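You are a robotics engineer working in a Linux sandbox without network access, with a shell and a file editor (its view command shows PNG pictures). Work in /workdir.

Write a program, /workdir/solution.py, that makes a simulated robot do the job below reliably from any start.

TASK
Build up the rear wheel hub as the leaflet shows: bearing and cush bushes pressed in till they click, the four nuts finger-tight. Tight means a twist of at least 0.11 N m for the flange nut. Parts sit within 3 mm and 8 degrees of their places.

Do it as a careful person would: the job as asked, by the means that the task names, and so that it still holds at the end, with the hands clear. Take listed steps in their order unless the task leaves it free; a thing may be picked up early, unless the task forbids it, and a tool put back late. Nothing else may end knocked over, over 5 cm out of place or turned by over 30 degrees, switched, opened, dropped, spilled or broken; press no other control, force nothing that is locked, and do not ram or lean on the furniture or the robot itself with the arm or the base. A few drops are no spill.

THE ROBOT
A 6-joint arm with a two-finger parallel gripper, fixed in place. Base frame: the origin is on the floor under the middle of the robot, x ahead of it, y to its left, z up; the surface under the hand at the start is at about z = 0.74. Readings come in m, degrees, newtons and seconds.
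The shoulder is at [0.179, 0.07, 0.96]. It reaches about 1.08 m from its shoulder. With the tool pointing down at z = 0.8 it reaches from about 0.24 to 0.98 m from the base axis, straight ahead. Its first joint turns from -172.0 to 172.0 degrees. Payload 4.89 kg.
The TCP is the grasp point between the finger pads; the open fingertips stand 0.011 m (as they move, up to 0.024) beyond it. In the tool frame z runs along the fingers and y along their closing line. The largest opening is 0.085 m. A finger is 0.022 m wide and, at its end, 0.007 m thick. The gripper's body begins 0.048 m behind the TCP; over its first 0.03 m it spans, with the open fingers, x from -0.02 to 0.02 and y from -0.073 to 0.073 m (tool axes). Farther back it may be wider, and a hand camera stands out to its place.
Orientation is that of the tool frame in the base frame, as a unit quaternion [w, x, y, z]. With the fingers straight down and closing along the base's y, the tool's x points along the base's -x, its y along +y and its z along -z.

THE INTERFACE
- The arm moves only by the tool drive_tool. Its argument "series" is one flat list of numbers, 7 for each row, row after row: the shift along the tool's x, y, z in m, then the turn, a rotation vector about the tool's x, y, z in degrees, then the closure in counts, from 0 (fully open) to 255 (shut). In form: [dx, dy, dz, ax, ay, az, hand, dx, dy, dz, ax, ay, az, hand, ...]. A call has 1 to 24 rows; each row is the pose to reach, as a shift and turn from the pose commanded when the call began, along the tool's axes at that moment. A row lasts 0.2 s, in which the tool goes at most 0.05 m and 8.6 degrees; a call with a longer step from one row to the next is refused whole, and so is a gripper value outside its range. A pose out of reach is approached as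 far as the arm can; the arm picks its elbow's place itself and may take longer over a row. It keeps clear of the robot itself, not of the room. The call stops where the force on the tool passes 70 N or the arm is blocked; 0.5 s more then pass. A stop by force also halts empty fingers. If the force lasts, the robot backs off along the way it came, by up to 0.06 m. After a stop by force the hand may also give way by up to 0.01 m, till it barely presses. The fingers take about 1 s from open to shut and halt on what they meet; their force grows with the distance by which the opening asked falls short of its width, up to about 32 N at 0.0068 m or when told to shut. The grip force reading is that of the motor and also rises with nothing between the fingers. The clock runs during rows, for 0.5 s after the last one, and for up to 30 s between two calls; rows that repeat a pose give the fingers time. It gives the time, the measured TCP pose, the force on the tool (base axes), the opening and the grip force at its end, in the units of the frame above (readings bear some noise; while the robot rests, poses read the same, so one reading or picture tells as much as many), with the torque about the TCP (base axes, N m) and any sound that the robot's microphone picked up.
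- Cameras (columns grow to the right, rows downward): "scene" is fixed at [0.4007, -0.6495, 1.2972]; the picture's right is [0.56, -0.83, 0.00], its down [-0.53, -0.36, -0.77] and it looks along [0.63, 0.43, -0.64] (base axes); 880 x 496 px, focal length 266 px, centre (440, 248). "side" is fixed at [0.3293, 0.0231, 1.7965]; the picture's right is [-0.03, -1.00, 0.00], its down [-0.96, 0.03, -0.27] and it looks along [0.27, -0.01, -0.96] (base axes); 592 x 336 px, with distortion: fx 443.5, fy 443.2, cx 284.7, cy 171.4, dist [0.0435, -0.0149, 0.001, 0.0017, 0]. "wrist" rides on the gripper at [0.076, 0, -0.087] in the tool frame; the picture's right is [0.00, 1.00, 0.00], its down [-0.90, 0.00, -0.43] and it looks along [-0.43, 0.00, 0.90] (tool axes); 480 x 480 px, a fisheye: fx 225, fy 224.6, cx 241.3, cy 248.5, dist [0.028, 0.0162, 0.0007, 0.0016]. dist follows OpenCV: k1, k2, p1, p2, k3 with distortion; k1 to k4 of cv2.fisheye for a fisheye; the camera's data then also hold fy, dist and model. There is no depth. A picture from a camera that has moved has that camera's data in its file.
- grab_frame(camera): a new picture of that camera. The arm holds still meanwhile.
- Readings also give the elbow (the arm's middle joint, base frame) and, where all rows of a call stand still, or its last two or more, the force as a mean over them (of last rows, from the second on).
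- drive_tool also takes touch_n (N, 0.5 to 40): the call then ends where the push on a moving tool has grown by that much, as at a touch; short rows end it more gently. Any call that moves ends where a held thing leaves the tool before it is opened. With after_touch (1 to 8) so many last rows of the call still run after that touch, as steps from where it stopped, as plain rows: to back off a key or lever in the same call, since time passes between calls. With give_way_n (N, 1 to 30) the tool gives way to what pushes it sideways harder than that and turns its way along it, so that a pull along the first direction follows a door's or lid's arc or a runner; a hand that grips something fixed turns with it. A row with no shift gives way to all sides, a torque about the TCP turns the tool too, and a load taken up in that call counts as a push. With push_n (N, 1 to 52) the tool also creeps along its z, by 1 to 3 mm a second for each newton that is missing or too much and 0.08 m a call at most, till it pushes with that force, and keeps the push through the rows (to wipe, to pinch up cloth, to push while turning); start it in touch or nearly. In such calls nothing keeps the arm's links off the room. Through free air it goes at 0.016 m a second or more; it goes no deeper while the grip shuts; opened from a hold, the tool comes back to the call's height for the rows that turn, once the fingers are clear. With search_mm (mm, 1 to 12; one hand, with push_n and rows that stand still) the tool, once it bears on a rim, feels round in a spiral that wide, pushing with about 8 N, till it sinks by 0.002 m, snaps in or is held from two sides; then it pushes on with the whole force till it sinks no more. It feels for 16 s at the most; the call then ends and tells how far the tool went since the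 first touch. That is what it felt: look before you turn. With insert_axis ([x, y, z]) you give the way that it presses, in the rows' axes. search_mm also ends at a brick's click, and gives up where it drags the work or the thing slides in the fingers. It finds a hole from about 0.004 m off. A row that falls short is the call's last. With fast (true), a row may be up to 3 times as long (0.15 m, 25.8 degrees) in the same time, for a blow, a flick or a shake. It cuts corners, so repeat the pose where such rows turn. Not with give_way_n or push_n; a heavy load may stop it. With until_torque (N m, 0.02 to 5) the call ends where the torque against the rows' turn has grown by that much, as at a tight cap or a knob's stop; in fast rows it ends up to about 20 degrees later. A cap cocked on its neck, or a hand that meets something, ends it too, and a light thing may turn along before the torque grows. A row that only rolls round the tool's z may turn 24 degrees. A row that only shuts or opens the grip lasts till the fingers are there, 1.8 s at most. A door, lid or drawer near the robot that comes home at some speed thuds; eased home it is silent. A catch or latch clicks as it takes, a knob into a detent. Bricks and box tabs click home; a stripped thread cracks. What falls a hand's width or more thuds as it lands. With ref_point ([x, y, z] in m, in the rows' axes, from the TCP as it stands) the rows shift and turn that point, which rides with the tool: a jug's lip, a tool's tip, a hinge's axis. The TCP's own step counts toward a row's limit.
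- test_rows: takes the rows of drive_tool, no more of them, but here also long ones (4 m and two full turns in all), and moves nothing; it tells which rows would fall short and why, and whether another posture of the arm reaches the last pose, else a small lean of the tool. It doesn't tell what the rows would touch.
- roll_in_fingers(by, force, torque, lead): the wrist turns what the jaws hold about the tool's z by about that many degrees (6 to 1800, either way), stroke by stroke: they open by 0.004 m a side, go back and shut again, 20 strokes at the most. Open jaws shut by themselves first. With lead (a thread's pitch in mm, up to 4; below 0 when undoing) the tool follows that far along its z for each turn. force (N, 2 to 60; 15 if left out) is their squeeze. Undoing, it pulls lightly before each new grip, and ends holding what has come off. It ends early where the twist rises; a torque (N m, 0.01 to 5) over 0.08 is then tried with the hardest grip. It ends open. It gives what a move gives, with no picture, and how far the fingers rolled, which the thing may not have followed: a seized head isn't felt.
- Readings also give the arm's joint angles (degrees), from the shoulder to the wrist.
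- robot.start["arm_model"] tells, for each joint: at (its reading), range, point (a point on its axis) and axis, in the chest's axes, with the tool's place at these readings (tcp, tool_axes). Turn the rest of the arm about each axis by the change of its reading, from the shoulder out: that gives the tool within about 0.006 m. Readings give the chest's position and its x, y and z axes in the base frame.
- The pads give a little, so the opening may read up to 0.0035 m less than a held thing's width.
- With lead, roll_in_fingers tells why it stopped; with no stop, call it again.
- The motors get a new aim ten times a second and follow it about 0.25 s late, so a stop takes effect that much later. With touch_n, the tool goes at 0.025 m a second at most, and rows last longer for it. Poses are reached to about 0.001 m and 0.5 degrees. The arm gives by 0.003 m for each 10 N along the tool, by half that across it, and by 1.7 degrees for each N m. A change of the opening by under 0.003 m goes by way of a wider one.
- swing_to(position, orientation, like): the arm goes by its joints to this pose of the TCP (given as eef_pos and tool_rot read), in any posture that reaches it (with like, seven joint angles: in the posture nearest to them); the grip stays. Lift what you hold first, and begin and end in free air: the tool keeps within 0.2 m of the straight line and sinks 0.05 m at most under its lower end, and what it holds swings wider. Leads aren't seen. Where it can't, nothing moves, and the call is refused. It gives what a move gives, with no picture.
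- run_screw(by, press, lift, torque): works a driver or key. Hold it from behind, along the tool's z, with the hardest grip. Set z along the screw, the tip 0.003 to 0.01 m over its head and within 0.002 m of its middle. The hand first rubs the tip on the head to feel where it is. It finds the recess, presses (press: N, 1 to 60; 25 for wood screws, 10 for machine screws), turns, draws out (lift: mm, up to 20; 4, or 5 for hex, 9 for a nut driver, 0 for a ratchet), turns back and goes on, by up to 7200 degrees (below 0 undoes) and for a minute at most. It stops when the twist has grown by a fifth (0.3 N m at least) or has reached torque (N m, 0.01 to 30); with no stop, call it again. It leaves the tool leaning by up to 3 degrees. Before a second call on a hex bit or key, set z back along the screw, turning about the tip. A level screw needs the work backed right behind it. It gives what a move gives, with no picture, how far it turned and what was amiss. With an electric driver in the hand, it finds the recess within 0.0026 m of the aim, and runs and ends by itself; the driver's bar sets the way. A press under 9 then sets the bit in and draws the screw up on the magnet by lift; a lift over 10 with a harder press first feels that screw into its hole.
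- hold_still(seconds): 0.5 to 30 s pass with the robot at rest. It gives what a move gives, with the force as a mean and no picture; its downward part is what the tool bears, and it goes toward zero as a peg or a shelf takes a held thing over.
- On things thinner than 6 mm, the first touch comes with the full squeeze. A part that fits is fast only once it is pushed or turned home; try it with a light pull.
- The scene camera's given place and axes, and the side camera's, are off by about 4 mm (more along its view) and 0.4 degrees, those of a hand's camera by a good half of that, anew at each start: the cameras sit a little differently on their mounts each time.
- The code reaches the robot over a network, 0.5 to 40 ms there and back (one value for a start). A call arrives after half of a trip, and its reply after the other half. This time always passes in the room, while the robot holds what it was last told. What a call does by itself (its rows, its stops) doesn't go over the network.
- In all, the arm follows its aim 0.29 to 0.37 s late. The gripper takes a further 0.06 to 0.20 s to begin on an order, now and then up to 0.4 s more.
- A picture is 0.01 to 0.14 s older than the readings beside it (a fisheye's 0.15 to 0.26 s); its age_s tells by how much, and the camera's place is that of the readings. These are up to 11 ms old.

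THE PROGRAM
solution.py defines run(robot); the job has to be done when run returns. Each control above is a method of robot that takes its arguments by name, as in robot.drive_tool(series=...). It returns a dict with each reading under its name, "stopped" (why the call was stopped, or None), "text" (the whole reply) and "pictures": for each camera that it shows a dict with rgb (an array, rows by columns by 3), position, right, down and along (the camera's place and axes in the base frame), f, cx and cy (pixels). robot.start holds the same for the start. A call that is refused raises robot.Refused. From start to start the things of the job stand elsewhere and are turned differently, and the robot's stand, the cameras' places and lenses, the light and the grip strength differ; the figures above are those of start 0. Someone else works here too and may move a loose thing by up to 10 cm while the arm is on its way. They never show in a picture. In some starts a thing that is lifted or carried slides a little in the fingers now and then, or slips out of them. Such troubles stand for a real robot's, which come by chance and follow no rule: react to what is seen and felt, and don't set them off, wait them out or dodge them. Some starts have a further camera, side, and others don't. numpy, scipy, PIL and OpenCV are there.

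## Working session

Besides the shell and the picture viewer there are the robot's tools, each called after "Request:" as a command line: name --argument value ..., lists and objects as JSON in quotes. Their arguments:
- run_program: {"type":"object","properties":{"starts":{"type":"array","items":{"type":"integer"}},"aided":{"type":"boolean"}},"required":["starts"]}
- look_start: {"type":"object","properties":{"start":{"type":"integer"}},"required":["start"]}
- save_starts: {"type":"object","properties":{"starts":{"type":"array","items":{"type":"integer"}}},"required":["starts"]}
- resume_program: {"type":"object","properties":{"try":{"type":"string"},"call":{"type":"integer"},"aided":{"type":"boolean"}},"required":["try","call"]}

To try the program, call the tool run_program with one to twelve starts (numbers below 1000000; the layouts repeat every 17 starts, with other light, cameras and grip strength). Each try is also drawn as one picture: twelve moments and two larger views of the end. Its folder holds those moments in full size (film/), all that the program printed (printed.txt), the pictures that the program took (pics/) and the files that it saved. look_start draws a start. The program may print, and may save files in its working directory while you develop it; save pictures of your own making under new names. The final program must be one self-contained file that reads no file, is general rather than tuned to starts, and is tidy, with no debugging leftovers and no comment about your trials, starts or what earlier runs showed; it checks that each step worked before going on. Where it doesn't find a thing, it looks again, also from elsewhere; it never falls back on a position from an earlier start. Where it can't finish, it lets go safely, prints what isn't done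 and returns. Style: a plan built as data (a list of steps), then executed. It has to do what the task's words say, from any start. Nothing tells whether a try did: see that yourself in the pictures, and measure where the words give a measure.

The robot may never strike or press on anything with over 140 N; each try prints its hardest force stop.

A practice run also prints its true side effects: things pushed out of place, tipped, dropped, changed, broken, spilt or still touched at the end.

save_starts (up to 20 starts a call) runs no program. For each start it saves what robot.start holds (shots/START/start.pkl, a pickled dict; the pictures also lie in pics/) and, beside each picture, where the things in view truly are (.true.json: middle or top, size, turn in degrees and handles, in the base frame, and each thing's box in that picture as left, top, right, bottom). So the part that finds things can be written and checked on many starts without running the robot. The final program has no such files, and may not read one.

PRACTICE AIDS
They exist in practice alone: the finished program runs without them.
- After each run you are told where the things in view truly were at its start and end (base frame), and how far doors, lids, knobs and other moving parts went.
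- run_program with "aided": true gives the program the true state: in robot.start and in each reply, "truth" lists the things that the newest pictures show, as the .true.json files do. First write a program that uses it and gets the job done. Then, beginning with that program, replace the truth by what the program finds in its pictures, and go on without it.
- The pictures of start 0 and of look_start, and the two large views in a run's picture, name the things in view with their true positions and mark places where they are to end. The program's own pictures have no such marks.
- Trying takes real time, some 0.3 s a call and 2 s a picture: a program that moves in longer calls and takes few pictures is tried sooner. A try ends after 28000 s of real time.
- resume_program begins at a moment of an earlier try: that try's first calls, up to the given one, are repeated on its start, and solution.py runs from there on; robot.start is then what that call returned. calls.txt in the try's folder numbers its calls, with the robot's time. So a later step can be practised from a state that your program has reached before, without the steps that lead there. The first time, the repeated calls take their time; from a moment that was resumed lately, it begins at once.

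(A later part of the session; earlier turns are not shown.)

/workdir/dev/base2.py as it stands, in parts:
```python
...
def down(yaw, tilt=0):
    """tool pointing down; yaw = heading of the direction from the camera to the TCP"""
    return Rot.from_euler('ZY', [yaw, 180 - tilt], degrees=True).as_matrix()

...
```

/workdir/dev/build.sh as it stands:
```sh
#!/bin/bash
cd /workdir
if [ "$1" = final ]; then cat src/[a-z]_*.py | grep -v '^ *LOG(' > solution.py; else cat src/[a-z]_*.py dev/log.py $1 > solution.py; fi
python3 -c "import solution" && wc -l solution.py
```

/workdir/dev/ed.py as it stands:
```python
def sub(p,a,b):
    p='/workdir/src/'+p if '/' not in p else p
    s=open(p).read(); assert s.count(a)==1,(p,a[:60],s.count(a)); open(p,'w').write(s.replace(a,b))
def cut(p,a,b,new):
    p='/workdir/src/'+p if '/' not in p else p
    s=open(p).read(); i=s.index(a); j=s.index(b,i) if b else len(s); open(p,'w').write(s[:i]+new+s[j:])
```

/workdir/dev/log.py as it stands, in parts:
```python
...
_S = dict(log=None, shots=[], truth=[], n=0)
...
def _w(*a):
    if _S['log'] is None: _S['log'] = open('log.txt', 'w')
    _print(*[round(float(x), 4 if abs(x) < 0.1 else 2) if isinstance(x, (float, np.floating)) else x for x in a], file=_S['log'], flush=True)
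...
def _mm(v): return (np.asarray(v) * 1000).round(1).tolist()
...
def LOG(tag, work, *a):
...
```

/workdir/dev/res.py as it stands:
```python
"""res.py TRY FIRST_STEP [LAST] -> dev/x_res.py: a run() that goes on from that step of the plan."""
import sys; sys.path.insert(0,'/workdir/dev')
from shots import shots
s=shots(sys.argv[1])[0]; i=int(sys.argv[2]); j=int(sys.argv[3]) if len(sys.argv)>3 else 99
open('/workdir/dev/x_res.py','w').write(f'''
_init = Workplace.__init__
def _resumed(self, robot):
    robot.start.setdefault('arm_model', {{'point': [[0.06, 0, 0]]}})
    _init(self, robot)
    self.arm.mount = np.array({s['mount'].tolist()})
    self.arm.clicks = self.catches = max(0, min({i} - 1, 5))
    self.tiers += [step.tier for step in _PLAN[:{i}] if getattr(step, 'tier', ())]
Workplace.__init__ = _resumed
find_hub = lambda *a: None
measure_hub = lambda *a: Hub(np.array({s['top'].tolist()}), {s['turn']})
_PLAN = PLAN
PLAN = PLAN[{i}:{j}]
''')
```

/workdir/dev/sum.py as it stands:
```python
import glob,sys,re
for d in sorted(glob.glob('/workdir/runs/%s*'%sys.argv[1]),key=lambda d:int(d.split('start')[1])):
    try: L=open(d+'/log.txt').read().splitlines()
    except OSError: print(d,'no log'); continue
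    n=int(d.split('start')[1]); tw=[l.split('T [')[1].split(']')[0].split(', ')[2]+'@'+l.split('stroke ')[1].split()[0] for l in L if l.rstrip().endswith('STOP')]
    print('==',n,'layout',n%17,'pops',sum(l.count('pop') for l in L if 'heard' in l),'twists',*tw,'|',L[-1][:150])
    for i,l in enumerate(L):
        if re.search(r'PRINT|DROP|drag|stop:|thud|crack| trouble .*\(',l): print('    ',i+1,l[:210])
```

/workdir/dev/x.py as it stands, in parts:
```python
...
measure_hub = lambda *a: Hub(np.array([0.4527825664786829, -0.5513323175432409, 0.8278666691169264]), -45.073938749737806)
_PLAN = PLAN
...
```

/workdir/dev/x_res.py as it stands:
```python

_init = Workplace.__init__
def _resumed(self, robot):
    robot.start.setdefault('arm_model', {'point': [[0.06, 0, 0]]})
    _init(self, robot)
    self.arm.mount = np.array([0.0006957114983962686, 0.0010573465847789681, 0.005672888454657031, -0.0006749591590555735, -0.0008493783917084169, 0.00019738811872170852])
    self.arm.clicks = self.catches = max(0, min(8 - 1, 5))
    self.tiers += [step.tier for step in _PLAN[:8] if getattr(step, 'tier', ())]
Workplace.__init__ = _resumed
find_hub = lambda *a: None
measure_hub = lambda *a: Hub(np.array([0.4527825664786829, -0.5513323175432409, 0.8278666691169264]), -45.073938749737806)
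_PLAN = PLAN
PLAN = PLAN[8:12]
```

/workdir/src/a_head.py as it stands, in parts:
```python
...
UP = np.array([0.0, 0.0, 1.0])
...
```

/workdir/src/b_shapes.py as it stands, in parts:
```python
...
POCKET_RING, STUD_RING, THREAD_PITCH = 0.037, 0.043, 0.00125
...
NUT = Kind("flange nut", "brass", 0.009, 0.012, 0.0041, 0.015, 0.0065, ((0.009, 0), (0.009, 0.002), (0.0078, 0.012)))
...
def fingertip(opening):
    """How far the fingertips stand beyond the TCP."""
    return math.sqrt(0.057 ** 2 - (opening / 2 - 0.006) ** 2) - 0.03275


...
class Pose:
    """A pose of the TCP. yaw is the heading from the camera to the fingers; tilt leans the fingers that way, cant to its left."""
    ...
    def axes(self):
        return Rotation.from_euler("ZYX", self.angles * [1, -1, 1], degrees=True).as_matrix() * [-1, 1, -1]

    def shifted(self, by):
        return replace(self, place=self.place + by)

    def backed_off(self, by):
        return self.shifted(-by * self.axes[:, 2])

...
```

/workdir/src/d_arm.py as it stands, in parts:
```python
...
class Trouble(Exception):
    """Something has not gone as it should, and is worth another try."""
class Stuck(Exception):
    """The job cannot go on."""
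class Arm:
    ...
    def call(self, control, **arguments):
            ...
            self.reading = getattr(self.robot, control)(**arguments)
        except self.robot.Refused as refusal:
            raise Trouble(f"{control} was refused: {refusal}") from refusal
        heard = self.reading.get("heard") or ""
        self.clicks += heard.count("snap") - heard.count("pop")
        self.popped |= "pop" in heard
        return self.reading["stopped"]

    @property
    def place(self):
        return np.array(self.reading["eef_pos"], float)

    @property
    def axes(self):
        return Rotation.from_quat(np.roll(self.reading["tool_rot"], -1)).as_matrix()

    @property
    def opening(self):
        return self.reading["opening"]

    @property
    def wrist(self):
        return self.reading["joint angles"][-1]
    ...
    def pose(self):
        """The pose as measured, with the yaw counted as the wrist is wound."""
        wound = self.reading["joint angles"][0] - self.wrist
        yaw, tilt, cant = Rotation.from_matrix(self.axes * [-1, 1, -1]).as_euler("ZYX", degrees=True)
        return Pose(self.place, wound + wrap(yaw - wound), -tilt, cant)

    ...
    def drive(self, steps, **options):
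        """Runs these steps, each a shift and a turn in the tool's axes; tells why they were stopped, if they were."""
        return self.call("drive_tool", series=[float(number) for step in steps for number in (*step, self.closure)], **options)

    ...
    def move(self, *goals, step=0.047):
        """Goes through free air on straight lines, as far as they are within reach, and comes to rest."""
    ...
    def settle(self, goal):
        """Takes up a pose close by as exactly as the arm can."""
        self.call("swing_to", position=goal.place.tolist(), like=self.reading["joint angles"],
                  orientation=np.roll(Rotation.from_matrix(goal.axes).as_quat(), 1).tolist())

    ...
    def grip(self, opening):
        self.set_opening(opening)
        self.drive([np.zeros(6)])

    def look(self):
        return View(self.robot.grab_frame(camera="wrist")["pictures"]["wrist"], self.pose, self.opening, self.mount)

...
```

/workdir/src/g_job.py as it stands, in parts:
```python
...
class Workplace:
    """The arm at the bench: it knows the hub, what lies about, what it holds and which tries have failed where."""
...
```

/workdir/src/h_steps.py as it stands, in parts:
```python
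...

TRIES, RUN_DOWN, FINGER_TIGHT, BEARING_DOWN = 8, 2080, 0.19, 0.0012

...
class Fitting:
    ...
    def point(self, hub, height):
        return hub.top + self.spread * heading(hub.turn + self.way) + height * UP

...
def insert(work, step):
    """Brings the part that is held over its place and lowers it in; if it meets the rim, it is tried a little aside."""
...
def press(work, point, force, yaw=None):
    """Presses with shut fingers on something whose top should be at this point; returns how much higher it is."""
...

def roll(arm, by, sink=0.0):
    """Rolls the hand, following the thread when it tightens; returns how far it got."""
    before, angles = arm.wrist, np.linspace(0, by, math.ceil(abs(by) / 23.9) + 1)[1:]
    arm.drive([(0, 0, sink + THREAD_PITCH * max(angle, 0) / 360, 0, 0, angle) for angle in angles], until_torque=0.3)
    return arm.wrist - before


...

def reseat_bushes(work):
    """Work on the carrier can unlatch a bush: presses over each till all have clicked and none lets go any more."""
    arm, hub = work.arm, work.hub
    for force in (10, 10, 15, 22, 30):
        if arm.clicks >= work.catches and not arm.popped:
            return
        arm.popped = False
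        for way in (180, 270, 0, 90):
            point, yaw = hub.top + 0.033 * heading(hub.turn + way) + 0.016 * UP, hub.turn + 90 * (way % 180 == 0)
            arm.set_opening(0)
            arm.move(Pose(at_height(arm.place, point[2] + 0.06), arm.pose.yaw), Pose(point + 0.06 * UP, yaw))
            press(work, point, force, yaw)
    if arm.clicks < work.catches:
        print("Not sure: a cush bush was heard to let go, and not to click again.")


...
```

```bash
cd /workdir; for r in 010 012 014; do echo == $r; grep -n "roll_in_fingers\|give_way" runs/${r}_start0/solution.py | cut -c1-200; ls runs/${r}_start0; grep -i "roll\|pop" runs/${r}_start0/printed.txt | cut -c1-420 | head -14; done
```

```text
== 010
159:        a.last = robot.roll_in_fingers(by=360, force=15, torque=0.16, lead=1.25); a.say('roll'); print(a.last['text'].split('\n')[-3:], a.last['tool_rot'])
calls.txt
film
film.png
pics
printed.txt
solution.py
   HEARD pop
released t 300.1 [0.6677, 0.0348, 0.8965] F [-0.1, -0.7, 0.6] Tz 0.0 op 0.0558  {'mean force': [0.08, 0.91, 0.82], 'heard': 'pop', 'stops so far': '2, the hardest at 82 N'}
   HEARD pop
   HEARD pop
down t 326.6 [0.6617, 0.072, 0.8768] F [-3.1, 6.6, 11.2] Tz -0.14 op 0.0645 stopped in row 4: the force on the tool changed by as much as was aske {'heard': 'pop', 'stops so far': '3, the hardest at 82 N'}
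roll t 400.3 [0.6307, 0.0038, 0.8984] F [-0.6, -0.2, 0.9] Tz 0.0 op 0.0 the grip shut on nothing {'mean force': [-1.1, 0.18, 0.64], 'stops so far': '3, the hardest at 82 N', 'fingers rolled': 160.0, 'strokes': 2}
['fingers rolled: 160.0', 'strokes: 2', 'stopped: the grip shut on nothing'] [-0.003, -0.173, 0.985, -0.006]
roll t 402.6 [0.6307, 0.0038, 0.8984] F [-1.4, -0.2, 0.9] Tz 0.0 op 0.0 the jaws are shut, and hold nothing {'mean force': [-0.98, 0.12, 0.71], 'stops so far': '3, the hardest at 82 N', 'fingers rolled': 0.0, 'strokes': 0}
['fingers rolled: 0.0', 'strokes: 0', 'stopped: the jaws are shut, and hold nothing'] [-0.003, -0.174, 0.985, -0.006]
roll t 404.8 [0.6307, 0.0038, 0.8985] F [-0.8, 0.6, 0.7] Tz 0.02 op 0.0 the jaws are shut, and hold nothing {'mean force': [-0.82, 0.34, 0.68], 'stops so far': '3, the hardest at 82 N', 'fingers rolled': 0.0, 'strokes': 0}
['fingers rolled: 0.0', 'strokes: 0', 'stopped: the jaws are shut, and hold nothing'] [-0.003, -0.174, 0.985, -0.006]
roll t 407.0 [0.6307, 0.0038, 0.8985] F [-1.5, 0.5, 0.9] Tz 0.01 op 0.0 the jaws are shut, and hold nothing {'mean force': [-0.93, 0.08, 0.77], 'stops so far': '3, the hardest at 82 N', 'fingers rolled': 0.0, 'strokes': 0}
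['fingers rolled: 0.0', 'strokes: 0', 'stopped: the jaws are shut, and hold nothing'] [-0.003, -0.174, 0.985, -0.006]
roll t 409.2 [0.6307, 0.0038, 0.8986] F [-2.0, -0.2, 1.4] Tz -0.01 op 0.0 the jaws are shut, and hold nothing {'mean force': [-1.06, 0.25, 0.88], 'stops so far': '3, the hardest at 82 N', 'fingers rolled': 0.0, 'strokes': 0}
== 012
176:        a.last = robot.roll_in_fingers(by=720, force=15, torque=0.16, lead=1.25); a.say('roll'); print(a.last['text'].split('\n')[-3:], a.last['tool_rot'])
calls.txt
film
film.png
pics
printed.txt
solution.py
   HEARD pop
down t 248.2 [0.6298, -0.0002, 0.8807] F [-0.2, 0.6, 1.3] Tz 0.01 op 0.0148 stopped in row 8: the force on the tool changed by as much as was aske {'heard': 'pop'}
roll t 299.4 [0.6288, -0.0008, 0.879] F [0.3, -0.1, -0.2] Tz 0.0 op 0.0229  {'mean force': [-0.04, 0.07, 0.04], 'heard': 'snap', 'fingers rolled': 720.0, 'strokes': 6}
['heard: snap', 'fingers rolled: 720.0', 'strokes: 6'] [0.003, -0.005, 1.0, 0.005]
roll t 351.9 [0.629, -0.0009, 0.8771] F [-0.1, 0.3, 0.4] Tz 0.02 op 0.0229  {'mean force': [-0.07, -0.08, -0.06], 'fingers rolled': 720.0, 'strokes': 6}
['chest axes: [[1.0, 0.0, 0.0], [0.0, 1.0, 0.0], [0.0, 0.0, 1.0]]', 'fingers rolled: 720.0', 'strokes: 6'] [-0.001, -0.009, 1.0, 0.008]
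roll t 404.5 [0.6295, -0.0009, 0.8748] F [-0.2, 0.9, 0.4] Tz -0.02 op 0.0229  {'mean force': [0.03, -0.07, -0.06], 'fingers rolled': 720.0, 'strokes': 6}
['chest axes: [[1.0, 0.0, 0.0], [0.0, 1.0, 0.0], [0.0, 0.0, 1.0]]', 'fingers rolled: 720.0', 'strokes: 6'] [-0.003, -0.008, 1.0, 0.009]
roll t 419.1 [0.6293, -0.0009, 0.8747] F [0.6, 0.0, -0.3] Tz -0.01 op 0.0232 the twist at the wrist rose to the torque asked for {'mean force': [-0.05, -0.15, -0.06], 'fingers rolled': 38.0, 'strokes': 2}
['fingers rolled: 38.0', 'strokes: 2', 'stopped: the twist at the wrist rose to the torque asked for'] [-0.002, -0.15, 0.989, 0.01]
== 014
141:        a.last = robot.roll_in_fingers(by=by, **kw)
calls.txt
film
film.png
pics
printed.txt
solution.py
roll 120 {'force': 15, 'torque': 0.11, 'lead': 1.25} 255.2 [0.6298, 0.0002, 0.8808] 120.0 2 None None [ -0.1   0.  119.9]
roll 240 {'force': 15, 'torque': 0.11, 'lead': 1.25} 282.4 [0.6293, -0.0002, 0.8803] 240.0 3 None None [-0.5 -0.1 -0.1]
roll 1440 {'force': 15, 'torque': 0.11, 'lead': 1.25} 348.3 [0.6293, 0.0001, 0.877] 1060.0 7 None None [ -0.6   0.  159.9]
roll 720 {'force': 15, 'torque': 0.11, 'lead': 1.25} 398.9 [0.629, 0.0002, 0.8748] 720.0 5 None None [ -0.3  -1.  159.8]
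roll 60 {'force': 15, 'torque': 0.11, 'lead': 1.25} 421.2 [0.629, 0.0001, 0.8748] 46.0 2 None the twist at the wrist rose to the torque asked for [  0.2  -0.8 154.8]
roll 60 {'force': 15, 'torque': 0.14, 'lead': 1.25} 440.4 [0.629, 0.0002, 0.8747] 8.0 2 None the twist at the wrist rose to the torque asked for [  0.4  -0.8 111. ]
roll 60 {'force': 15, 'torque': 0.17, 'lead': 1.25} 452.7 [0.629, 0.0002, 0.8748] 0.0 2 None the twist at the wrist rose to the torque asked for [  0.4  -0.8 112.8]
roll 60 {'force': 15, 'torque': 0.2, 'lead': 1.25} 464.9 [0.629, 0.0002, 0.8748] 0.0 2 None the twist at the wrist rose to the torque asked for [  0.5  -0.7 114.7]
roll 60 {'force': 15, 'torque': 0.2, 'lead': 1.25} 495.1 [0.629, 0.0002, 0.875] 51.0 4 None the twist at the wrist rose to the torque asked for [  0.5  -0.5 114.3]
roll 120 {'force': 15, 'torque': 0.11, 'lead': 1.25} 527.7 [0.6302, 0.0613, 0.881] 120.0 2 None None [ -0.1   0.  119.8]
roll 240 {'force': 15, 'torque': 0.11, 'lead': 1.25} 554.8 [0.6304, 0.0608, 0.8802] 240.0 3 None None [-0.5 -0.1 -0.1]
roll 1440 {'force': 15, 'torque': 0.11, 'lead': 1.25} 620.3 [0.6299, 0.0608, 0.8775] 1060.0 7 None None [ -0.8   0.  159.3]
roll 720 {'force': 15, 'torque': 0.11, 'lead': 1.25} 671.3 [0.6299, 0.0613, 0.8755] 720.0 5 None None [ -1.1  -0.6 159.1]
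roll 60 {'force': 15, 'torque': 0.11, 'lead': 1.25} 691.9 [0.6299, 0.0616, 0.8757] 32.0 2 None the twist at the wrist rose to the torque asked for [ -0.4  -1.1 104.5]
```

```bash
cd /workdir; cat > dev/x2.py <<'E'

def run(robot):
    work = Workplace(robot); arm = work.arm; work.hub = measure_hub(); step = _PLAN[8]
    arm.closure = 255
    _w(robot.start.get('heard'), step.point(work.hub, 0) * 1000)
    def show(tag):
        r = arm.reading
        _w('%6.1f' % r['clock'], tag, _mm(arm.place - step.point(work.hub, 0)), 'lean', _mm(arm.axes[:2, 2]), 'wrist', arm.wrist, 'F', r['contact_force'], 'T', r['torque'], 'op', r['opening'], r['grasp_force'], 'clicks', arm.clicks)
    def still(n=4): arm.drive([np.zeros(6)] * n)
    def nut():
        arm.look(); _w('    ', [(t['centre'], t['yaw'], t['tilt']) for t in _S['truth'] if math.dist(t['centre'], step.point(work.hub, 0.03)) < 0.015])
    arm.grip(0.024); still(); show('open')
    yaw = arm.pose.yaw
    arm.settle(Pose(step.point(work.hub, 0.0535), yaw)); show('settled')
    for k in range(8):
        why = arm.call('roll_in_fingers', by=360, force=6, torque=0.16, lead=1.25); show('rolled %s %s' % (arm.reading['fingers rolled'], arm.reading['strokes'])); nut()
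        if why: break
E
cat dev/x_res.py dev/x2.py > dev/x.py; dev/build.sh dev/x.py
```

```text
1413 solution.py
```

Request:
resume_program --try "029_start75" --call 234 --aided true

```text
start 75: the program ran to its end; ended at 401 s after 5 calls; force stops 0; side effects: rh nut1 is still touched; picture: runs/033_start75/film.png
truly, at the start (base frame, m): distance tube middle [0.365, -0.484, 0.762], turned 122.0 degrees; sprocket carrier middle [0.368, -0.754, 0.761], turned -144.0 degrees; bright drive sprocket middle [0.562, -0.356, 0.757], turned -126.0 degrees; axle collar middle [0.518, -0.666, 0.75], turned -165.0 degrees; wheel bearing middle [0.564, -0.59, 0.746], turned -36.0 degrees; cush bush middle [0.409, -0.414, 0.752], turned -28.0 degrees; cush bush middle [0.249, -0.842, 0.752], turned -161.0 degrees; cush bush middle [0.241, -0.777, 0.752], turned -122.0 degrees; cush bush middle [0.195, -0.85, 0.752], turned -114.0 degrees; flange nut middle [0.791, -0.347, 0.746], turned 40.0 degrees; flange nut middle [0.683, -0.51, 0.746], turned 46.0 degrees; flange nut middle [0.691, -0.28, 0.746], turned -52.0 degrees; flange nut middle [0.724, -0.335, 0.746], turned 14.0 degrees; sprocket board middle [0.562, -0.356, 0.747], turned -126.0 degrees
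truly, at the end (base frame, m): sprocket carrier middle [0.453, -0.551, 0.833], turned -135.0 degrees; bright drive sprocket middle [0.453, -0.551, 0.841], turned -135.0 degrees; axle collar middle [0.518, -0.666, 0.75], turned -165.0 degrees; flange nut middle [0.791, -0.347, 0.746], turned 40.0 degrees; flange nut middle [0.496, -0.551, 0.857], turned -35.0 degrees; flange nut middle [0.691, -0.28, 0.746], turned -52.0 degrees; flange nut middle [0.724, -0.335, 0.746], turned 14.0 degrees; sprocket board middle [0.562, -0.356, 0.747], turned -126.0 degrees; hub leaflet middle [0.707, -0.7, 0.873], turned -137.0 degrees
```

```bash
cd /workdir; cut -c1-230 runs/033_start75/log.txt
```

```text
pop [ 495.7825 -551.3878  827.8667]
 385.0 open [-1.5, 0.5, 53.8] lean [-1.8, 0.8] wrist -17.8 F [0.1, -0.3, 0.1] T [0.02, 0.01, -0.04] op 0.0238 0.0 clicks 5
 385.8 settled [-0.4, 0.4, 53.8] lean [-1.8, 0.8] wrist -17.7 F [-0.1, 0.0, 0.1] T [-0.01, 0.01, 0.03] op 0.0238 0.0 clicks 5
      heard pop, snap at 401.2
      stop: it has come off its thread and is still held at 401.2 [496.2, -551.5, 881.4]
 401.2 rolled 170.0 3 [0.4, -0.1, 53.5] lean [-2.0, 6.9] wrist -27.8 F [-1.1, -0.7, -0.5] T [-0.02, 0.04, 0.03] op 0.015 41.4 clicks 5
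     [([0.496, -0.551, 0.857], -35.0, 0)]
```

```bash
cd /workdir; cp -r src dev/src_v3; python3 - <<'E'
import sys; sys.path.insert(0,'dev')
from ed import *
cut('h_steps.py','def roll(arm','def reseat_bushes','''def roll(arm, by, pace=23.9, **options):
    """Rolls the hand, by at most the pace in each row; returns how far it got."""
    before, angles = arm.wrist, np.linspace(0, by, math.ceil(abs(by) / pace) + 1)[1:]
    arm.drive([(0, 0, 0, 0, 0, angle) for angle in angles], **options)
    return arm.wrist - before


def regrip(arm, top, opening):
    """Lets go of the nut whose top is at this point, rolls back, and takes it by its flats with the hand's axis on its own."""
    to_flats = 30 * (arm.opening > 0.0138)
    arm.grip(0.024)
    roll(arm, -to_flats - 60 * ((arm.wrist - to_flats + 165) // 60))
    aim = goal = Pose(top + (fingertip(NUT.width) - NUT.depth) * UP, arm.pose.yaw)
    for _ in range(3):
        arm.settle(aim)
        LOG("centre", None, np.round(1000 * (arm.place - goal.place), 1))
        if np.abs(goal.place - arm.place)[:2].max() < 0.00055:
            break
        aim = aim.shifted(0.7 * (goal.place - arm.place))
    arm.grip(opening)
    if arm.opening < 0.012:
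        raise Trouble("it has come off its stud")


def screw_on(work, step):
    """Runs the nut down with a light, yielding grip, then turns it in small steps till the twist is enough."""
    arm, home = work.arm, step.point(work.hub, step.seated)
    work.held, turned, twist = None, 0.0, 0.0
    for count in range(70):
        left = RUN_DOWN - turned
        if not count or arm.wrist > 155:
            regrip(arm, home + THREAD_PITCH * max(left + 120, 0) / 360 * UP, 0.0115 if left > 250 else 0)
            LOG("regrip", work, arm.opening, arm.reading["grasp_force"], arm.reading["contact_force"])
        if left > 10:
            turned += roll(arm, min(left, 160 - arm.wrist, 320), 13.5, give_way_n=1, until_torque=0.3)
        else:
            turned += roll(arm, min(np.clip((FINGER_TIGHT + 0.02 - twist) / 0.008, 3, 18), 160 - arm.wrist), until_torque=0.3)
        twist = arm.reading["torque"][2]
        LOG("stroke", work, step, turned, twist >= FINGER_TIGHT)
        if twist >= FINGER_TIGHT:
            break
    arm.grip(0.024)
    arm.move(arm.pose.backed_off(0.035))
    if twist < FINGER_TIGHT:
        raise Stuck("it does not get tight")
    if turned < RUN_DOWN and press(work, home, 2) > 0.001:
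        raise Stuck("it has jammed on its stud")


''')
sub('h_steps.py','TRIES, RUN_DOWN, FINGER_TIGHT, BEARING_DOWN = 8, 2080, 0.19, 0.0012','TRIES, RUN_DOWN, FINGER_TIGHT = 8, 2080, 0.19')
E
for n in 75 82 84; do grep -n " top " runs/029_start$n/log.txt | sed -n 9p; done; python3 dev/res.py 029_start75 8 12; dev/build.sh dev/x_res.py
```

```text
65:  308 #197 top 4 N excess -0.2 clicks 5
65:  323 #195 top 4 N excess 0.1 clicks 5
86:  406 #247 top 4 N excess 0.1 clicks 4
1411 solution.py
```

Request:
resume_program --try "029_start75" --call 197 --aided true

```text
start 75: the program ran to its end; ended at 879 s after 311 calls; force stops 0; side effects: none; picture: runs/034_start75/film.png
truly, at the start (base frame, m): distance tube middle [0.365, -0.484, 0.762], turned 122.0 degrees; sprocket carrier middle [0.368, -0.754, 0.761], turned -144.0 degrees; bright drive sprocket middle [0.562, -0.356, 0.757], turned -126.0 degrees; axle collar middle [0.518, -0.666, 0.75], turned -165.0 degrees; wheel bearing middle [0.564, -0.59, 0.746], turned -36.0 degrees; cush bush middle [0.409, -0.414, 0.752], turned -28.0 degrees; cush bush middle [0.249, -0.842, 0.752], turned -161.0 degrees; cush bush middle [0.241, -0.777, 0.752], turned -122.0 degrees; cush bush middle [0.195, -0.85, 0.752], turned -114.0 degrees; flange nut middle [0.791, -0.347, 0.746], turned 40.0 degrees; flange nut middle [0.683, -0.51, 0.746], turned 46.0 degrees; flange nut middle [0.691, -0.28, 0.746], turned -52.0 degrees; flange nut middle [0.724, -0.335, 0.746], turned 14.0 degrees; sprocket board middle [0.562, -0.356, 0.747], turned -126.0 degrees
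truly, at the end (base frame, m): distance tube middle [0.453, -0.552, 0.793], turned -91.0 degrees; sprocket carrier middle [0.453, -0.552, 0.833], turned -136.0 degrees; bright drive sprocket middle [0.453, -0.551, 0.841], turned -135.0 degrees; axle collar middle [0.518, -0.666, 0.75], turned -165.0 degrees; wheel bearing middle [0.453, -0.552, 0.822], turned -36.0 degrees; cush bush middle [0.478, -0.578, 0.818], turned -35.0 degrees; cush bush middle [0.427, -0.525, 0.818], turned -163.0 degrees; cush bush middle [0.479, -0.525, 0.818], turned -119.0 degrees; cush bush middle [0.426, -0.578, 0.818], turned -105.0 degrees; flange nut middle [0.452, -0.595, 0.85], turned 63.0 degrees; flange nut middle [0.496, -0.552, 0.85], turned 119.0 degrees; flange nut middle [0.453, -0.509, 0.85], turned -110.0 degrees; flange nut middle [0.41, -0.551, 0.85], turned -30.0 degrees; sprocket board middle [0.562, -0.356, 0.747], turned -126.0 degrees; hub leaflet middle [0.707, -0.7, 0.873], turned -137.0 degrees
flange nut 1: the fingers missed the flange nut
flange nut 2: the flange nut has slid in the fingers
```

```bash
cd /workdir; python3 dev/sum.py 034; grep -v "inspect\|bore\|slide\|took" runs/034_start75/log.txt | cut -c1-170 | head -120
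```

```text
== 75 layout 7 pops 11 twists 0.22@2178 0.23@2175 0.22@2198 0.22@2174 |   879 #310 end clicks 3 [('llar', [0.518, -0.666, 0.75], 0)]
     6 PRINT flange nut 1: the fingers missed the flange nut
     65 PRINT flange nut 2: the flange nut has slid in the fingers
  309 #0 begin
       sprocket 0.28
  330 #14 survey hub [ 0.4528 -0.5513  0.8279] -45.07  nut ring ring  nut  nut llar  nut
PRINT flange nut 1: the fingers missed the flange nut
  358 #24 trouble clicks 5 []
       sprocket 0.22
  379 #39 survey hub [ 0.4528 -0.5513  0.8279] -45.07  nut ring ring  nut llar  nut  nut  nut llar
  409 #49 inhand opening 0.0151 true-thought [-0.1, 0.1, -0.3] turn 0.0 tilt 0
  412 #51 lowered flange nut 1 reached 25.3 off [0.7, 0.3] F [-0.7, -0.8, -0.3]
      heard pop at 413.0
  413 #52 lowered flange nut 1 reached 24.0 off [0.2, 0.3] F [0.5, -0.7, -1.9]
       centre [-0.5  0.5  0.5]
  417 #56 regrip 0.0132 4.7 [-0.8, 0.9, 0.0]
  422 #57 stroke 268 [0.3, -0.0, 52.8] lean [-1.1, 2.6] F [-0.8, -0.1, -0.3] T [0.0, -0.01, 0.03] op 0.0132 
       centre [ 0.5 -0.2  0.2]
  428 #61 regrip 0.0128 3.8 [-0.9, -0.3, -0.9]
  434 #62 stroke 568 [0.3, 0.1, 51.6] lean [1.5, 3.7] F [-0.8, -1.4, -0.1] T [0.0, 0.0, -0.02] op 0.0131 
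       centre [0.4 0.1 0. ]
      heard pop, snap at 439.7
  440 #66 regrip 0.0128 4.1 [0.3, -0.4, -0.8]
  445 #67 stroke 868 [-0.2, 0.2, 50.7] lean [0.7, 1.9] F [-0.6, 0.3, -0.7] T [0.01, -0.01, -0.01] op 0.0131 
       centre [-0.4  0.4 -0.1]
      heard pop, snap at 451.1
  451 #71 regrip 0.0128 4.1 [1.6, -0.4, 0.1]
  456 #72 stroke 1169 [-0.1, 0.1, 49.6] lean [2.2, 5.6] F [-0.1, -0.2, 1.2] T [0.03, 0.02, -0.01] op 0.0134 
       centre [-0.4 -0.4  0.2]
  463 #76 regrip 0.0131 4.1 [0.5, -0.3, -0.4]
      heard snap at 467.9
  468 #77 stroke 1469 [0.4, 0.2, 48.7] lean [3.0, -3.3] F [-0.8, -3.0, 0.4] T [-0.04, 0.02, 0.03] op 0.0131 
       centre [-0.5  0.2 -0.4]
  474 #81 regrip 0.0127 4.1 [2.1, -0.4, 0.7]
  479 #82 stroke 1769 [-0.1, 0.2, 47.1] lean [3.3, 3.0] F [0.6, 0.6, -0.4] T [0.0, 0.0, 0.02] op 0.0135 
       centre [0.5 0.5 0.1]
  486 #86 regrip 0.0127 4.7 [0.4, -0.6, -0.6]
  491 #87 stroke 2068 [0.1, 0.2, 46.3] lean [-3.0, 3.3] F [-1.0, 0.1, -0.1] T [-0.01, -0.02, 0.02] op 0.0134 
       centre [ 0.  -0.4  0.1]
  498 #91 regrip 0.0131 41.9 [0.1, -0.6, 1.2]
  498 #92 stroke 2080 [0.1, -0.0, 46.1] lean [-1.1, 1.7] F [-0.7, -0.3, -0.6] T [-0.01, 0.02, 0.05] op 0.0131 
  499 #93 stroke 2098 [0.1, -0.0, 46.0] lean [-0.8, 1.8] F [0.0, 0.2, 0.2] T [-0.02, -0.02, 0.03] op 0.0131 
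  501 #94 stroke 2116 [0.0, -0.0, 46.0] lean [1.4, 2.5] F [-0.6, 0.3, -0.8] T [-0.03, -0.01, -0.04] op 0.0131 
  502 #95 stroke 2134 [0.0, 0.1, 45.9] lean [1.8, 2.2] F [0.3, 0.4, -0.6] T [0.0, 0.06, 0.04] op 0.0131 
  502 #96 stroke 2152 [0.0, 0.1, 45.9] lean [4.1, 1.8] F [-0.3, 0.5, -1.3] T [-0.02, -0.02, 0.03] op 0.0131 
  503 #97 stroke 2170 [-0.4, -0.6, 45.9] lean [2.4, 1.5] F [-0.1, -1.5, 0.2] T [0.0, 0.03, 0.14] op 0.0131 
  504 #98 stroke 2178 [-0.4, -0.6, 45.9] lean [2.5, 1.4] F [0.3, -0.3, -0.1] T [-0.01, -0.03, 0.22] op 0.0131 STOP
  521 #110 inhand opening 0.0127 true-thought [-0.2, -0.2, 1.5] turn -0.0 tilt 0
  524 #112 lowered flange nut 2 reached 24.9 off [-0.0, 0.1] F [1.1, -0.4, -1.5]
  525 #113 lowered flange nut 2 reached 24.9 off [-0.0, 0.1] F [-0.2, 0.0, 0.6]
  527 #114 lowered flange nut 2 reached 24.9 off [-0.0, 0.1] F [0.9, 0.4, -0.5]
  529 #116 inhand opening 0.0127 true-thought [0.5, -0.4, 1.0] turn -0.0 tilt 1
  531 #118 lowered flange nut 2 reached 27.2 off [0.3, -0.6] F [0.2, 0.5, -0.8]
  533 #119 lowered flange nut 2 reached 25.0 off [-0.1, -0.4] F [0.2, 0.2, 0.4]
  534 #120 lowered flange nut 2 reached 25.0 off [-0.1, -0.4] F [-0.7, -0.2, 0.3]
PRINT flange nut 2: the flange nut has slid in the fingers
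  535 #122 trouble clicks 5 []
  554 #137 inhand opening 0.013 true-thought [0.2, -0.1, 0.1] turn -0.0 tilt 1
  558 #139 lowered flange nut 2 reached 24.8 off [0.2, -0.2] F [-1.2, 0.1, 0.1]
      heard pop at 558.8
  559 #140 lowered flange nut 2 reached 23.7 off [0.1, 0.2] F [0.1, 0.2, 0.3]
       centre [0.3 0.4 0.2]
  564 #144 regrip 0.0128 7.3 [-2.2, 0.3, -0.1]
  569 #145 stroke 304 [-0.3, 0.4, 52.6] lean [1.7, 3.6] F [0.3, 0.0, 0.1] T [0.01, 0.02, 0.02] op 0.0134 
       centre [0.  0.5 0.1]
  575 #149 regrip 0.0124 4.5 [0.4, -0.4, -1.1]
  580 #150 stroke 604 [-0.2, 0.7, 51.4] lean [1.7, 3.6] F [-0.6, 0.6, 0.5] T [0.02, 0.03, -0.02] op 0.0132 
       centre [ 0.3 -0.4 -0.1]
  587 #154 regrip 0.0128 4.4 [-0.5, -0.2, 0.6]
      heard snap at 591.8
  592 #155 stroke 904 [-0.4, 0.1, 50.2] lean [1.0, -2.7] F [-0.2, -0.9, -0.2] T [-0.03, -0.01, 0.0] op 0.0128 
       centre [-0.2  0.2 -0.2]
  598 #159 regrip 0.0131 3.7 [-1.3, 0.1, -0.7]
  603 #160 stroke 1204 [-0.2, 0.4, 49.3] lean [0.0, -0.0] F [-0.1, 0.2, -0.1] T [0.01, 0.0, 0.02] op 0.0131 
       centre [-0.1  0.3 -0.5]
  610 #164 regrip 0.0132 4.5 [-0.6, 0.8, 0.2]
  615 #165 stroke 1504 [-0.3, 0.2, 47.9] lean [0.8, 1.8] F [0.1, 0.6, -1.2] T [-0.01, -0.03, 0.02] op 0.0132 
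       centre [-0.2  0.3  0.4]
  621 #169 regrip 0.0132 4.1 [-0.4, 0.1, 0.4]
  626 #170 stroke 1804 [-0.2, 0.1, 47.5] lean [0.8, 1.8] F [0.4, -1.0, -1.3] T [0.0, 0.02, 0.04] op 0.0132 
       centre [ 0.4 -0.2 -0.2]
  632 #174 regrip 0.0128 3.8 [-0.3, -0.4, 0.6]
  637 #175 stroke 2080 [-0.1, -0.0, 46.1] lean [0.4, 2.0] F [0.4, 0.4, -0.2] T [-0.01, -0.01, -0.01] op 0.0133 
  639 #176 stroke 2098 [0.0, 0.1, 46.9] lean [0.7, 1.9] F [0.4, 0.6, -0.6] T [-0.01, -0.02, 0.02] op 0.0127 
  640 #177 stroke 2104 [0.0, -0.0, 46.9] lean [0.8, 1.8] F [-0.8, 0.5, 0.3] T [0.03, 0.01, 0.02] op 0.0127 
       centre [-0.2  0.6  0.5]
       centre [-0.2 -0.5 -0.8]
  648 #182 regrip 0.0125 41.6 [-2.2, 1.5, 0.0]
  649 #183 stroke 2122 [-0.7, -0.3, 45.2] lean [0.9, -1.8] F [-1.5, 0.8, -0.5] T [-0.07, 0.01, -0.05] op 0.0125 
  650 #184 stroke 2140 [-0.7, -0.2, 45.4] lean [-3.8, -1.2] F [-0.7, 1.6, -0.3] T [-0.03, -0.04, 0.0] op 0.0125 
      heard pop at 650.8
  651 #185 stroke 2158 [-0.9, -0.6, 45.7] lean [-4.0, -0.6] F [-2.2, 1.2, 1.0] T [0.01, 0.08, 0.05] op 0.0125 
      heard pop at 651.5
  652 #186 stroke 2175 [-0.3, 0.3, 45.6] lean [-4.0, -2.0] F [-1.2, 1.8, -1.2] T [-0.03, 0.1, 0.23] op 0.0133 STOP
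  669 #198 inhand opening 0.0149 true-thought [0.6, -0.3, 0.2] turn 0.0 tilt 0
      heard snap at 672.4
  672 #200 lowered flange nut 3 reached 23.3 off [0.0, -0.3] F [0.4, 0.2, -0.3]
       centre [-0.5  0.2 -0.5]
  677 #204 regrip 0.0143 10.5 [-0.5, 0.1, 0.2]
  682 #205 stroke 270 [-0.3, 0.0, 52.1] lean [1.1, -2.6] F [-0.7, 1.2, -0.2] T [0.01, 0.02, 0.01] op 0.0143 
       centre [-0.2  0.3  0.4]
  688 #209 regrip 0.0148 9.2 [1.5, -0.4, 0.2]
  692 #210 stroke 540 [-0.2, 0.1, 51.6] lean [0.8, 1.8] F [-0.5, -0.8, 0.6] T [0.02, 0.02, 0.0] op 0.0134 
       centre [-0.1 -0.2  0.3]
  698 #214 regrip 0.0131 4.2 [-0.1, 0.3, 0.0]
  704 #215 stroke 840 [-0.0, -0.1, 50.9] lean [-1.9, 0.8] F [0.0, 0.8, 0.4] T [0.0, -0.04, 0.07] op 0.0131 
       centre [ 0.3  0.1 -0.2]
  710 #219 regrip 0.0132 3.2 [-1.6, -0.5, 0.2]
  715 #220 stroke 1140 [-0.4, -0.2, 49.8] lean [-1.9, 0.8] F [0.6, 0.9, 0.4] T [0.03, -0.04, 0.02] op 0.0132 
       centre [ 0.2  0.3 -0.5]
  721 #224 regrip 0.013 4.3 [-0.5, 0.4, -1.1]
  726 #225 stroke 1440 [-0.4, 0.2, 48.4] lean [-0.3, 4.5] F [-0.5, 1.0, 0.7] T [0.03, 0.02, -0.02] op 0.013 
       centre [-0.3  0.2  0.4]
  733 #229 regrip 0.0129 4.2 [0.6, -0.3, 0.3]
  738 #230 stroke 1740 [-0.2, 0.2, 47.7] lean [0.8, 1.8] F [-0.8, 0.1, -0.3] T [-0.01, 0.03, 0.01] op 0.0129 
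       centre [ 0.3 -0.3  0.1]
  744 #234 regrip 0.0125 4.3 [0.3, -1.5, -0.2]
  749 #235 stroke 2040 [0.4, -0.1, 46.7] lean [-1.9, 0.8] F [0.5, -0.2, -0.7] T [-0.02, 0.0, 0.01] op 0.0131 
       centre [-0.3 -0.2 -0.5]
  755 #239 regrip 0.0132 41.5 [0.8, 0.1, 0.3]
  756 #240 stroke 2080 [-0.3, -0.1, 45.8] lean [4.4, -0.7] F [0.3, -0.1, 0.3] T [-0.01, 0.01, 0.01] op 0.0132 
  758 #241 stroke 2098 [-0.3, -0.1, 45.9] lean [4.3, -1.3] F [0.2, -0.7, -1.8] T [0.01, 0.06, 0.02] op 0.0127 
      heard pop at 759.0
```

```bash
cd /workdir; python3 - <<'E'
import sys; sys.path.insert(0,'dev')
from ed import *
cut('h_steps.py','def screw_on(','def reseat_bushes','''def run_down(arm, home):
    """Spins the nut most of the way down, in a light grip that yields; tells whether it ran freely so far."""
    left = RUN_DOWN
    for _ in range(10):
        regrip(arm, home + THREAD_PITCH * (left + 50) / 360 * UP, 0.0115)
        left -= roll(arm, min(left, 160 - arm.wrist), 13.6, give_way_n=1, until_torque=0.3)
        LOG("spun", None, left, arm.reading["contact_force"], arm.reading["torque"], arm.opening)
        if left < 30 or arm.twist > FINGER_TIGHT:
            break
    return left < 30


def tighten(arm, home):
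    """Turns the nut on in small steps till the twist is enough; tells whether it is."""
    for count in range(40):
        if not count or arm.wrist > 155:
            regrip(arm, home, 0)
            arm.drive([np.zeros(6)] * 4, give_way_n=1)
        by = roll(arm, min(np.clip((FINGER_TIGHT + 0.01 - arm.twist) / 0.011, 3, 15), 160 - arm.wrist), until_torque=0.3)
        LOG("twist", None, by, arm.reading["contact_force"], arm.twist, arm.opening, "STOP" * (arm.twist >= FINGER_TIGHT))
        if arm.twist >= FINGER_TIGHT:
            return True
    return False


def screw_on(work, step):
    arm, home = work.arm, step.point(work.hub, step.seated)
    work.held = None
    ran_freely, tight = run_down(arm, home), tighten(arm, home)
    arm.grip(0.024)
    arm.move(arm.pose.backed_off(0.035))
    if not tight:
        raise Stuck("it does not get tight")
    if not ran_freely and press(work, home, 2) > 0.001:
        raise Stuck("it has jammed on its stud")


''')
sub('h_steps.py','8, 2080, 0.19','8, 2130, 0.19')
sub('d_arm.py','''    @property
    def pose(self):''','''    @property
    def twist(self):
        """The torque against turning a nut down."""
        return self.reading["torque"][2]

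    @property
    def pose(self):''')
sub('dev/sum.py',"""[l.split('T [')[1].split(']')[0].split(', ')[2]+'@'+l.split('stroke ')[1].split()[0] for l in L if l.rstrip().endswith('STOP')]""","""[l.split()[-3] for l in L if l.rstrip().endswith('STOP')]""")
E
python3 dev/res.py 029_start82 8 12; dev/build.sh dev/x_res.py
```

```text
1428 solution.py
```

Request:
resume_program --try "029_start82" --call 195 --aided true

```text
start 82: the program ran to its end; ended at 922 s after 378 calls; force stops 0; side effects: none; picture: runs/035_start82/film.png
truly, at the start (base frame, m): distance tube middle [0.507, -0.694, 0.762], turned 144.0 degrees; sprocket carrier middle [0.357, -0.683, 0.761], turned -38.0 degrees; bright drive sprocket middle [0.623, -0.325, 0.757], turned -131.0 degrees; axle collar middle [0.162, -0.482, 0.75], turned 164.0 degrees; wheel bearing middle [0.708, -0.463, 0.746], turned -11.0 degrees; cush bush middle [0.191, -0.665, 0.752], turned 163.0 degrees; cush bush middle [0.462, -0.626, 0.752], turned -88.0 degrees; cush bush middle [0.312, -0.446, 0.752], turned 17.0 degrees; cush bush middle [0.245, -0.372, 0.752], turned -145.0 degrees; flange nut middle [0.744, -0.196, 0.746], turned 149.0 degrees; flange nut middle [0.826, -0.321, 0.746], turned -6.0 degrees; flange nut middle [0.397, -0.432, 0.746], turned 43.0 degrees; flange nut middle [0.365, -0.391, 0.746], turned -154.0 degrees; sprocket board middle [0.623, -0.325, 0.747], turned -131.0 degrees
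truly, at the end (base frame, m): distance tube middle [0.524, -0.481, 0.793], turned 144.0 degrees; sprocket carrier middle [0.523, -0.481, 0.833], turned -45.0 degrees; bright drive sprocket middle [0.523, -0.48, 0.841], turned -135.0 degrees; axle collar middle [0.162, -0.482, 0.75], turned 164.0 degrees; wheel bearing middle [0.523, -0.481, 0.822], turned -9.0 degrees; cush bush middle [0.497, -0.507, 0.818], turned 165.0 degrees; cush bush middle [0.497, -0.455, 0.818], turned -89.0 degrees; cush bush middle [0.549, -0.455, 0.818], turned 15.0 degrees; cush bush middle [0.549, -0.507, 0.818], turned -148.0 degrees; flange nut middle [0.744, -0.196, 0.746], turned 149.0 degrees; flange nut middle [0.386, -0.345, 0.746], turned 108.0 degrees; flange nut middle [0.48, -0.481, 0.85], turned 15.0 degrees; flange nut middle [0.566, -0.481, 0.85], turned -88.0 degrees; sprocket board middle [0.623, -0.325, 0.747], turned -131.0 degrees; hub leaflet middle [0.712, -0.692, 0.873], turned -134.0 degrees
flange nut 2: drive_tool was refused: series must be a list of 7 to 168 entries
flange nut 2: it does not go in
flange nut 2: it does not go in
flange nut 2: it does not go in
flange nut 2: it does not go in
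flange nut 2: it does not go in
flange nut 2: it does not go in
flange nut 2: it does not go in
Stopped at flange nut 2: too many tries have failed. Not done: flange nut 2, flange nut 3, flange nut 4.
```

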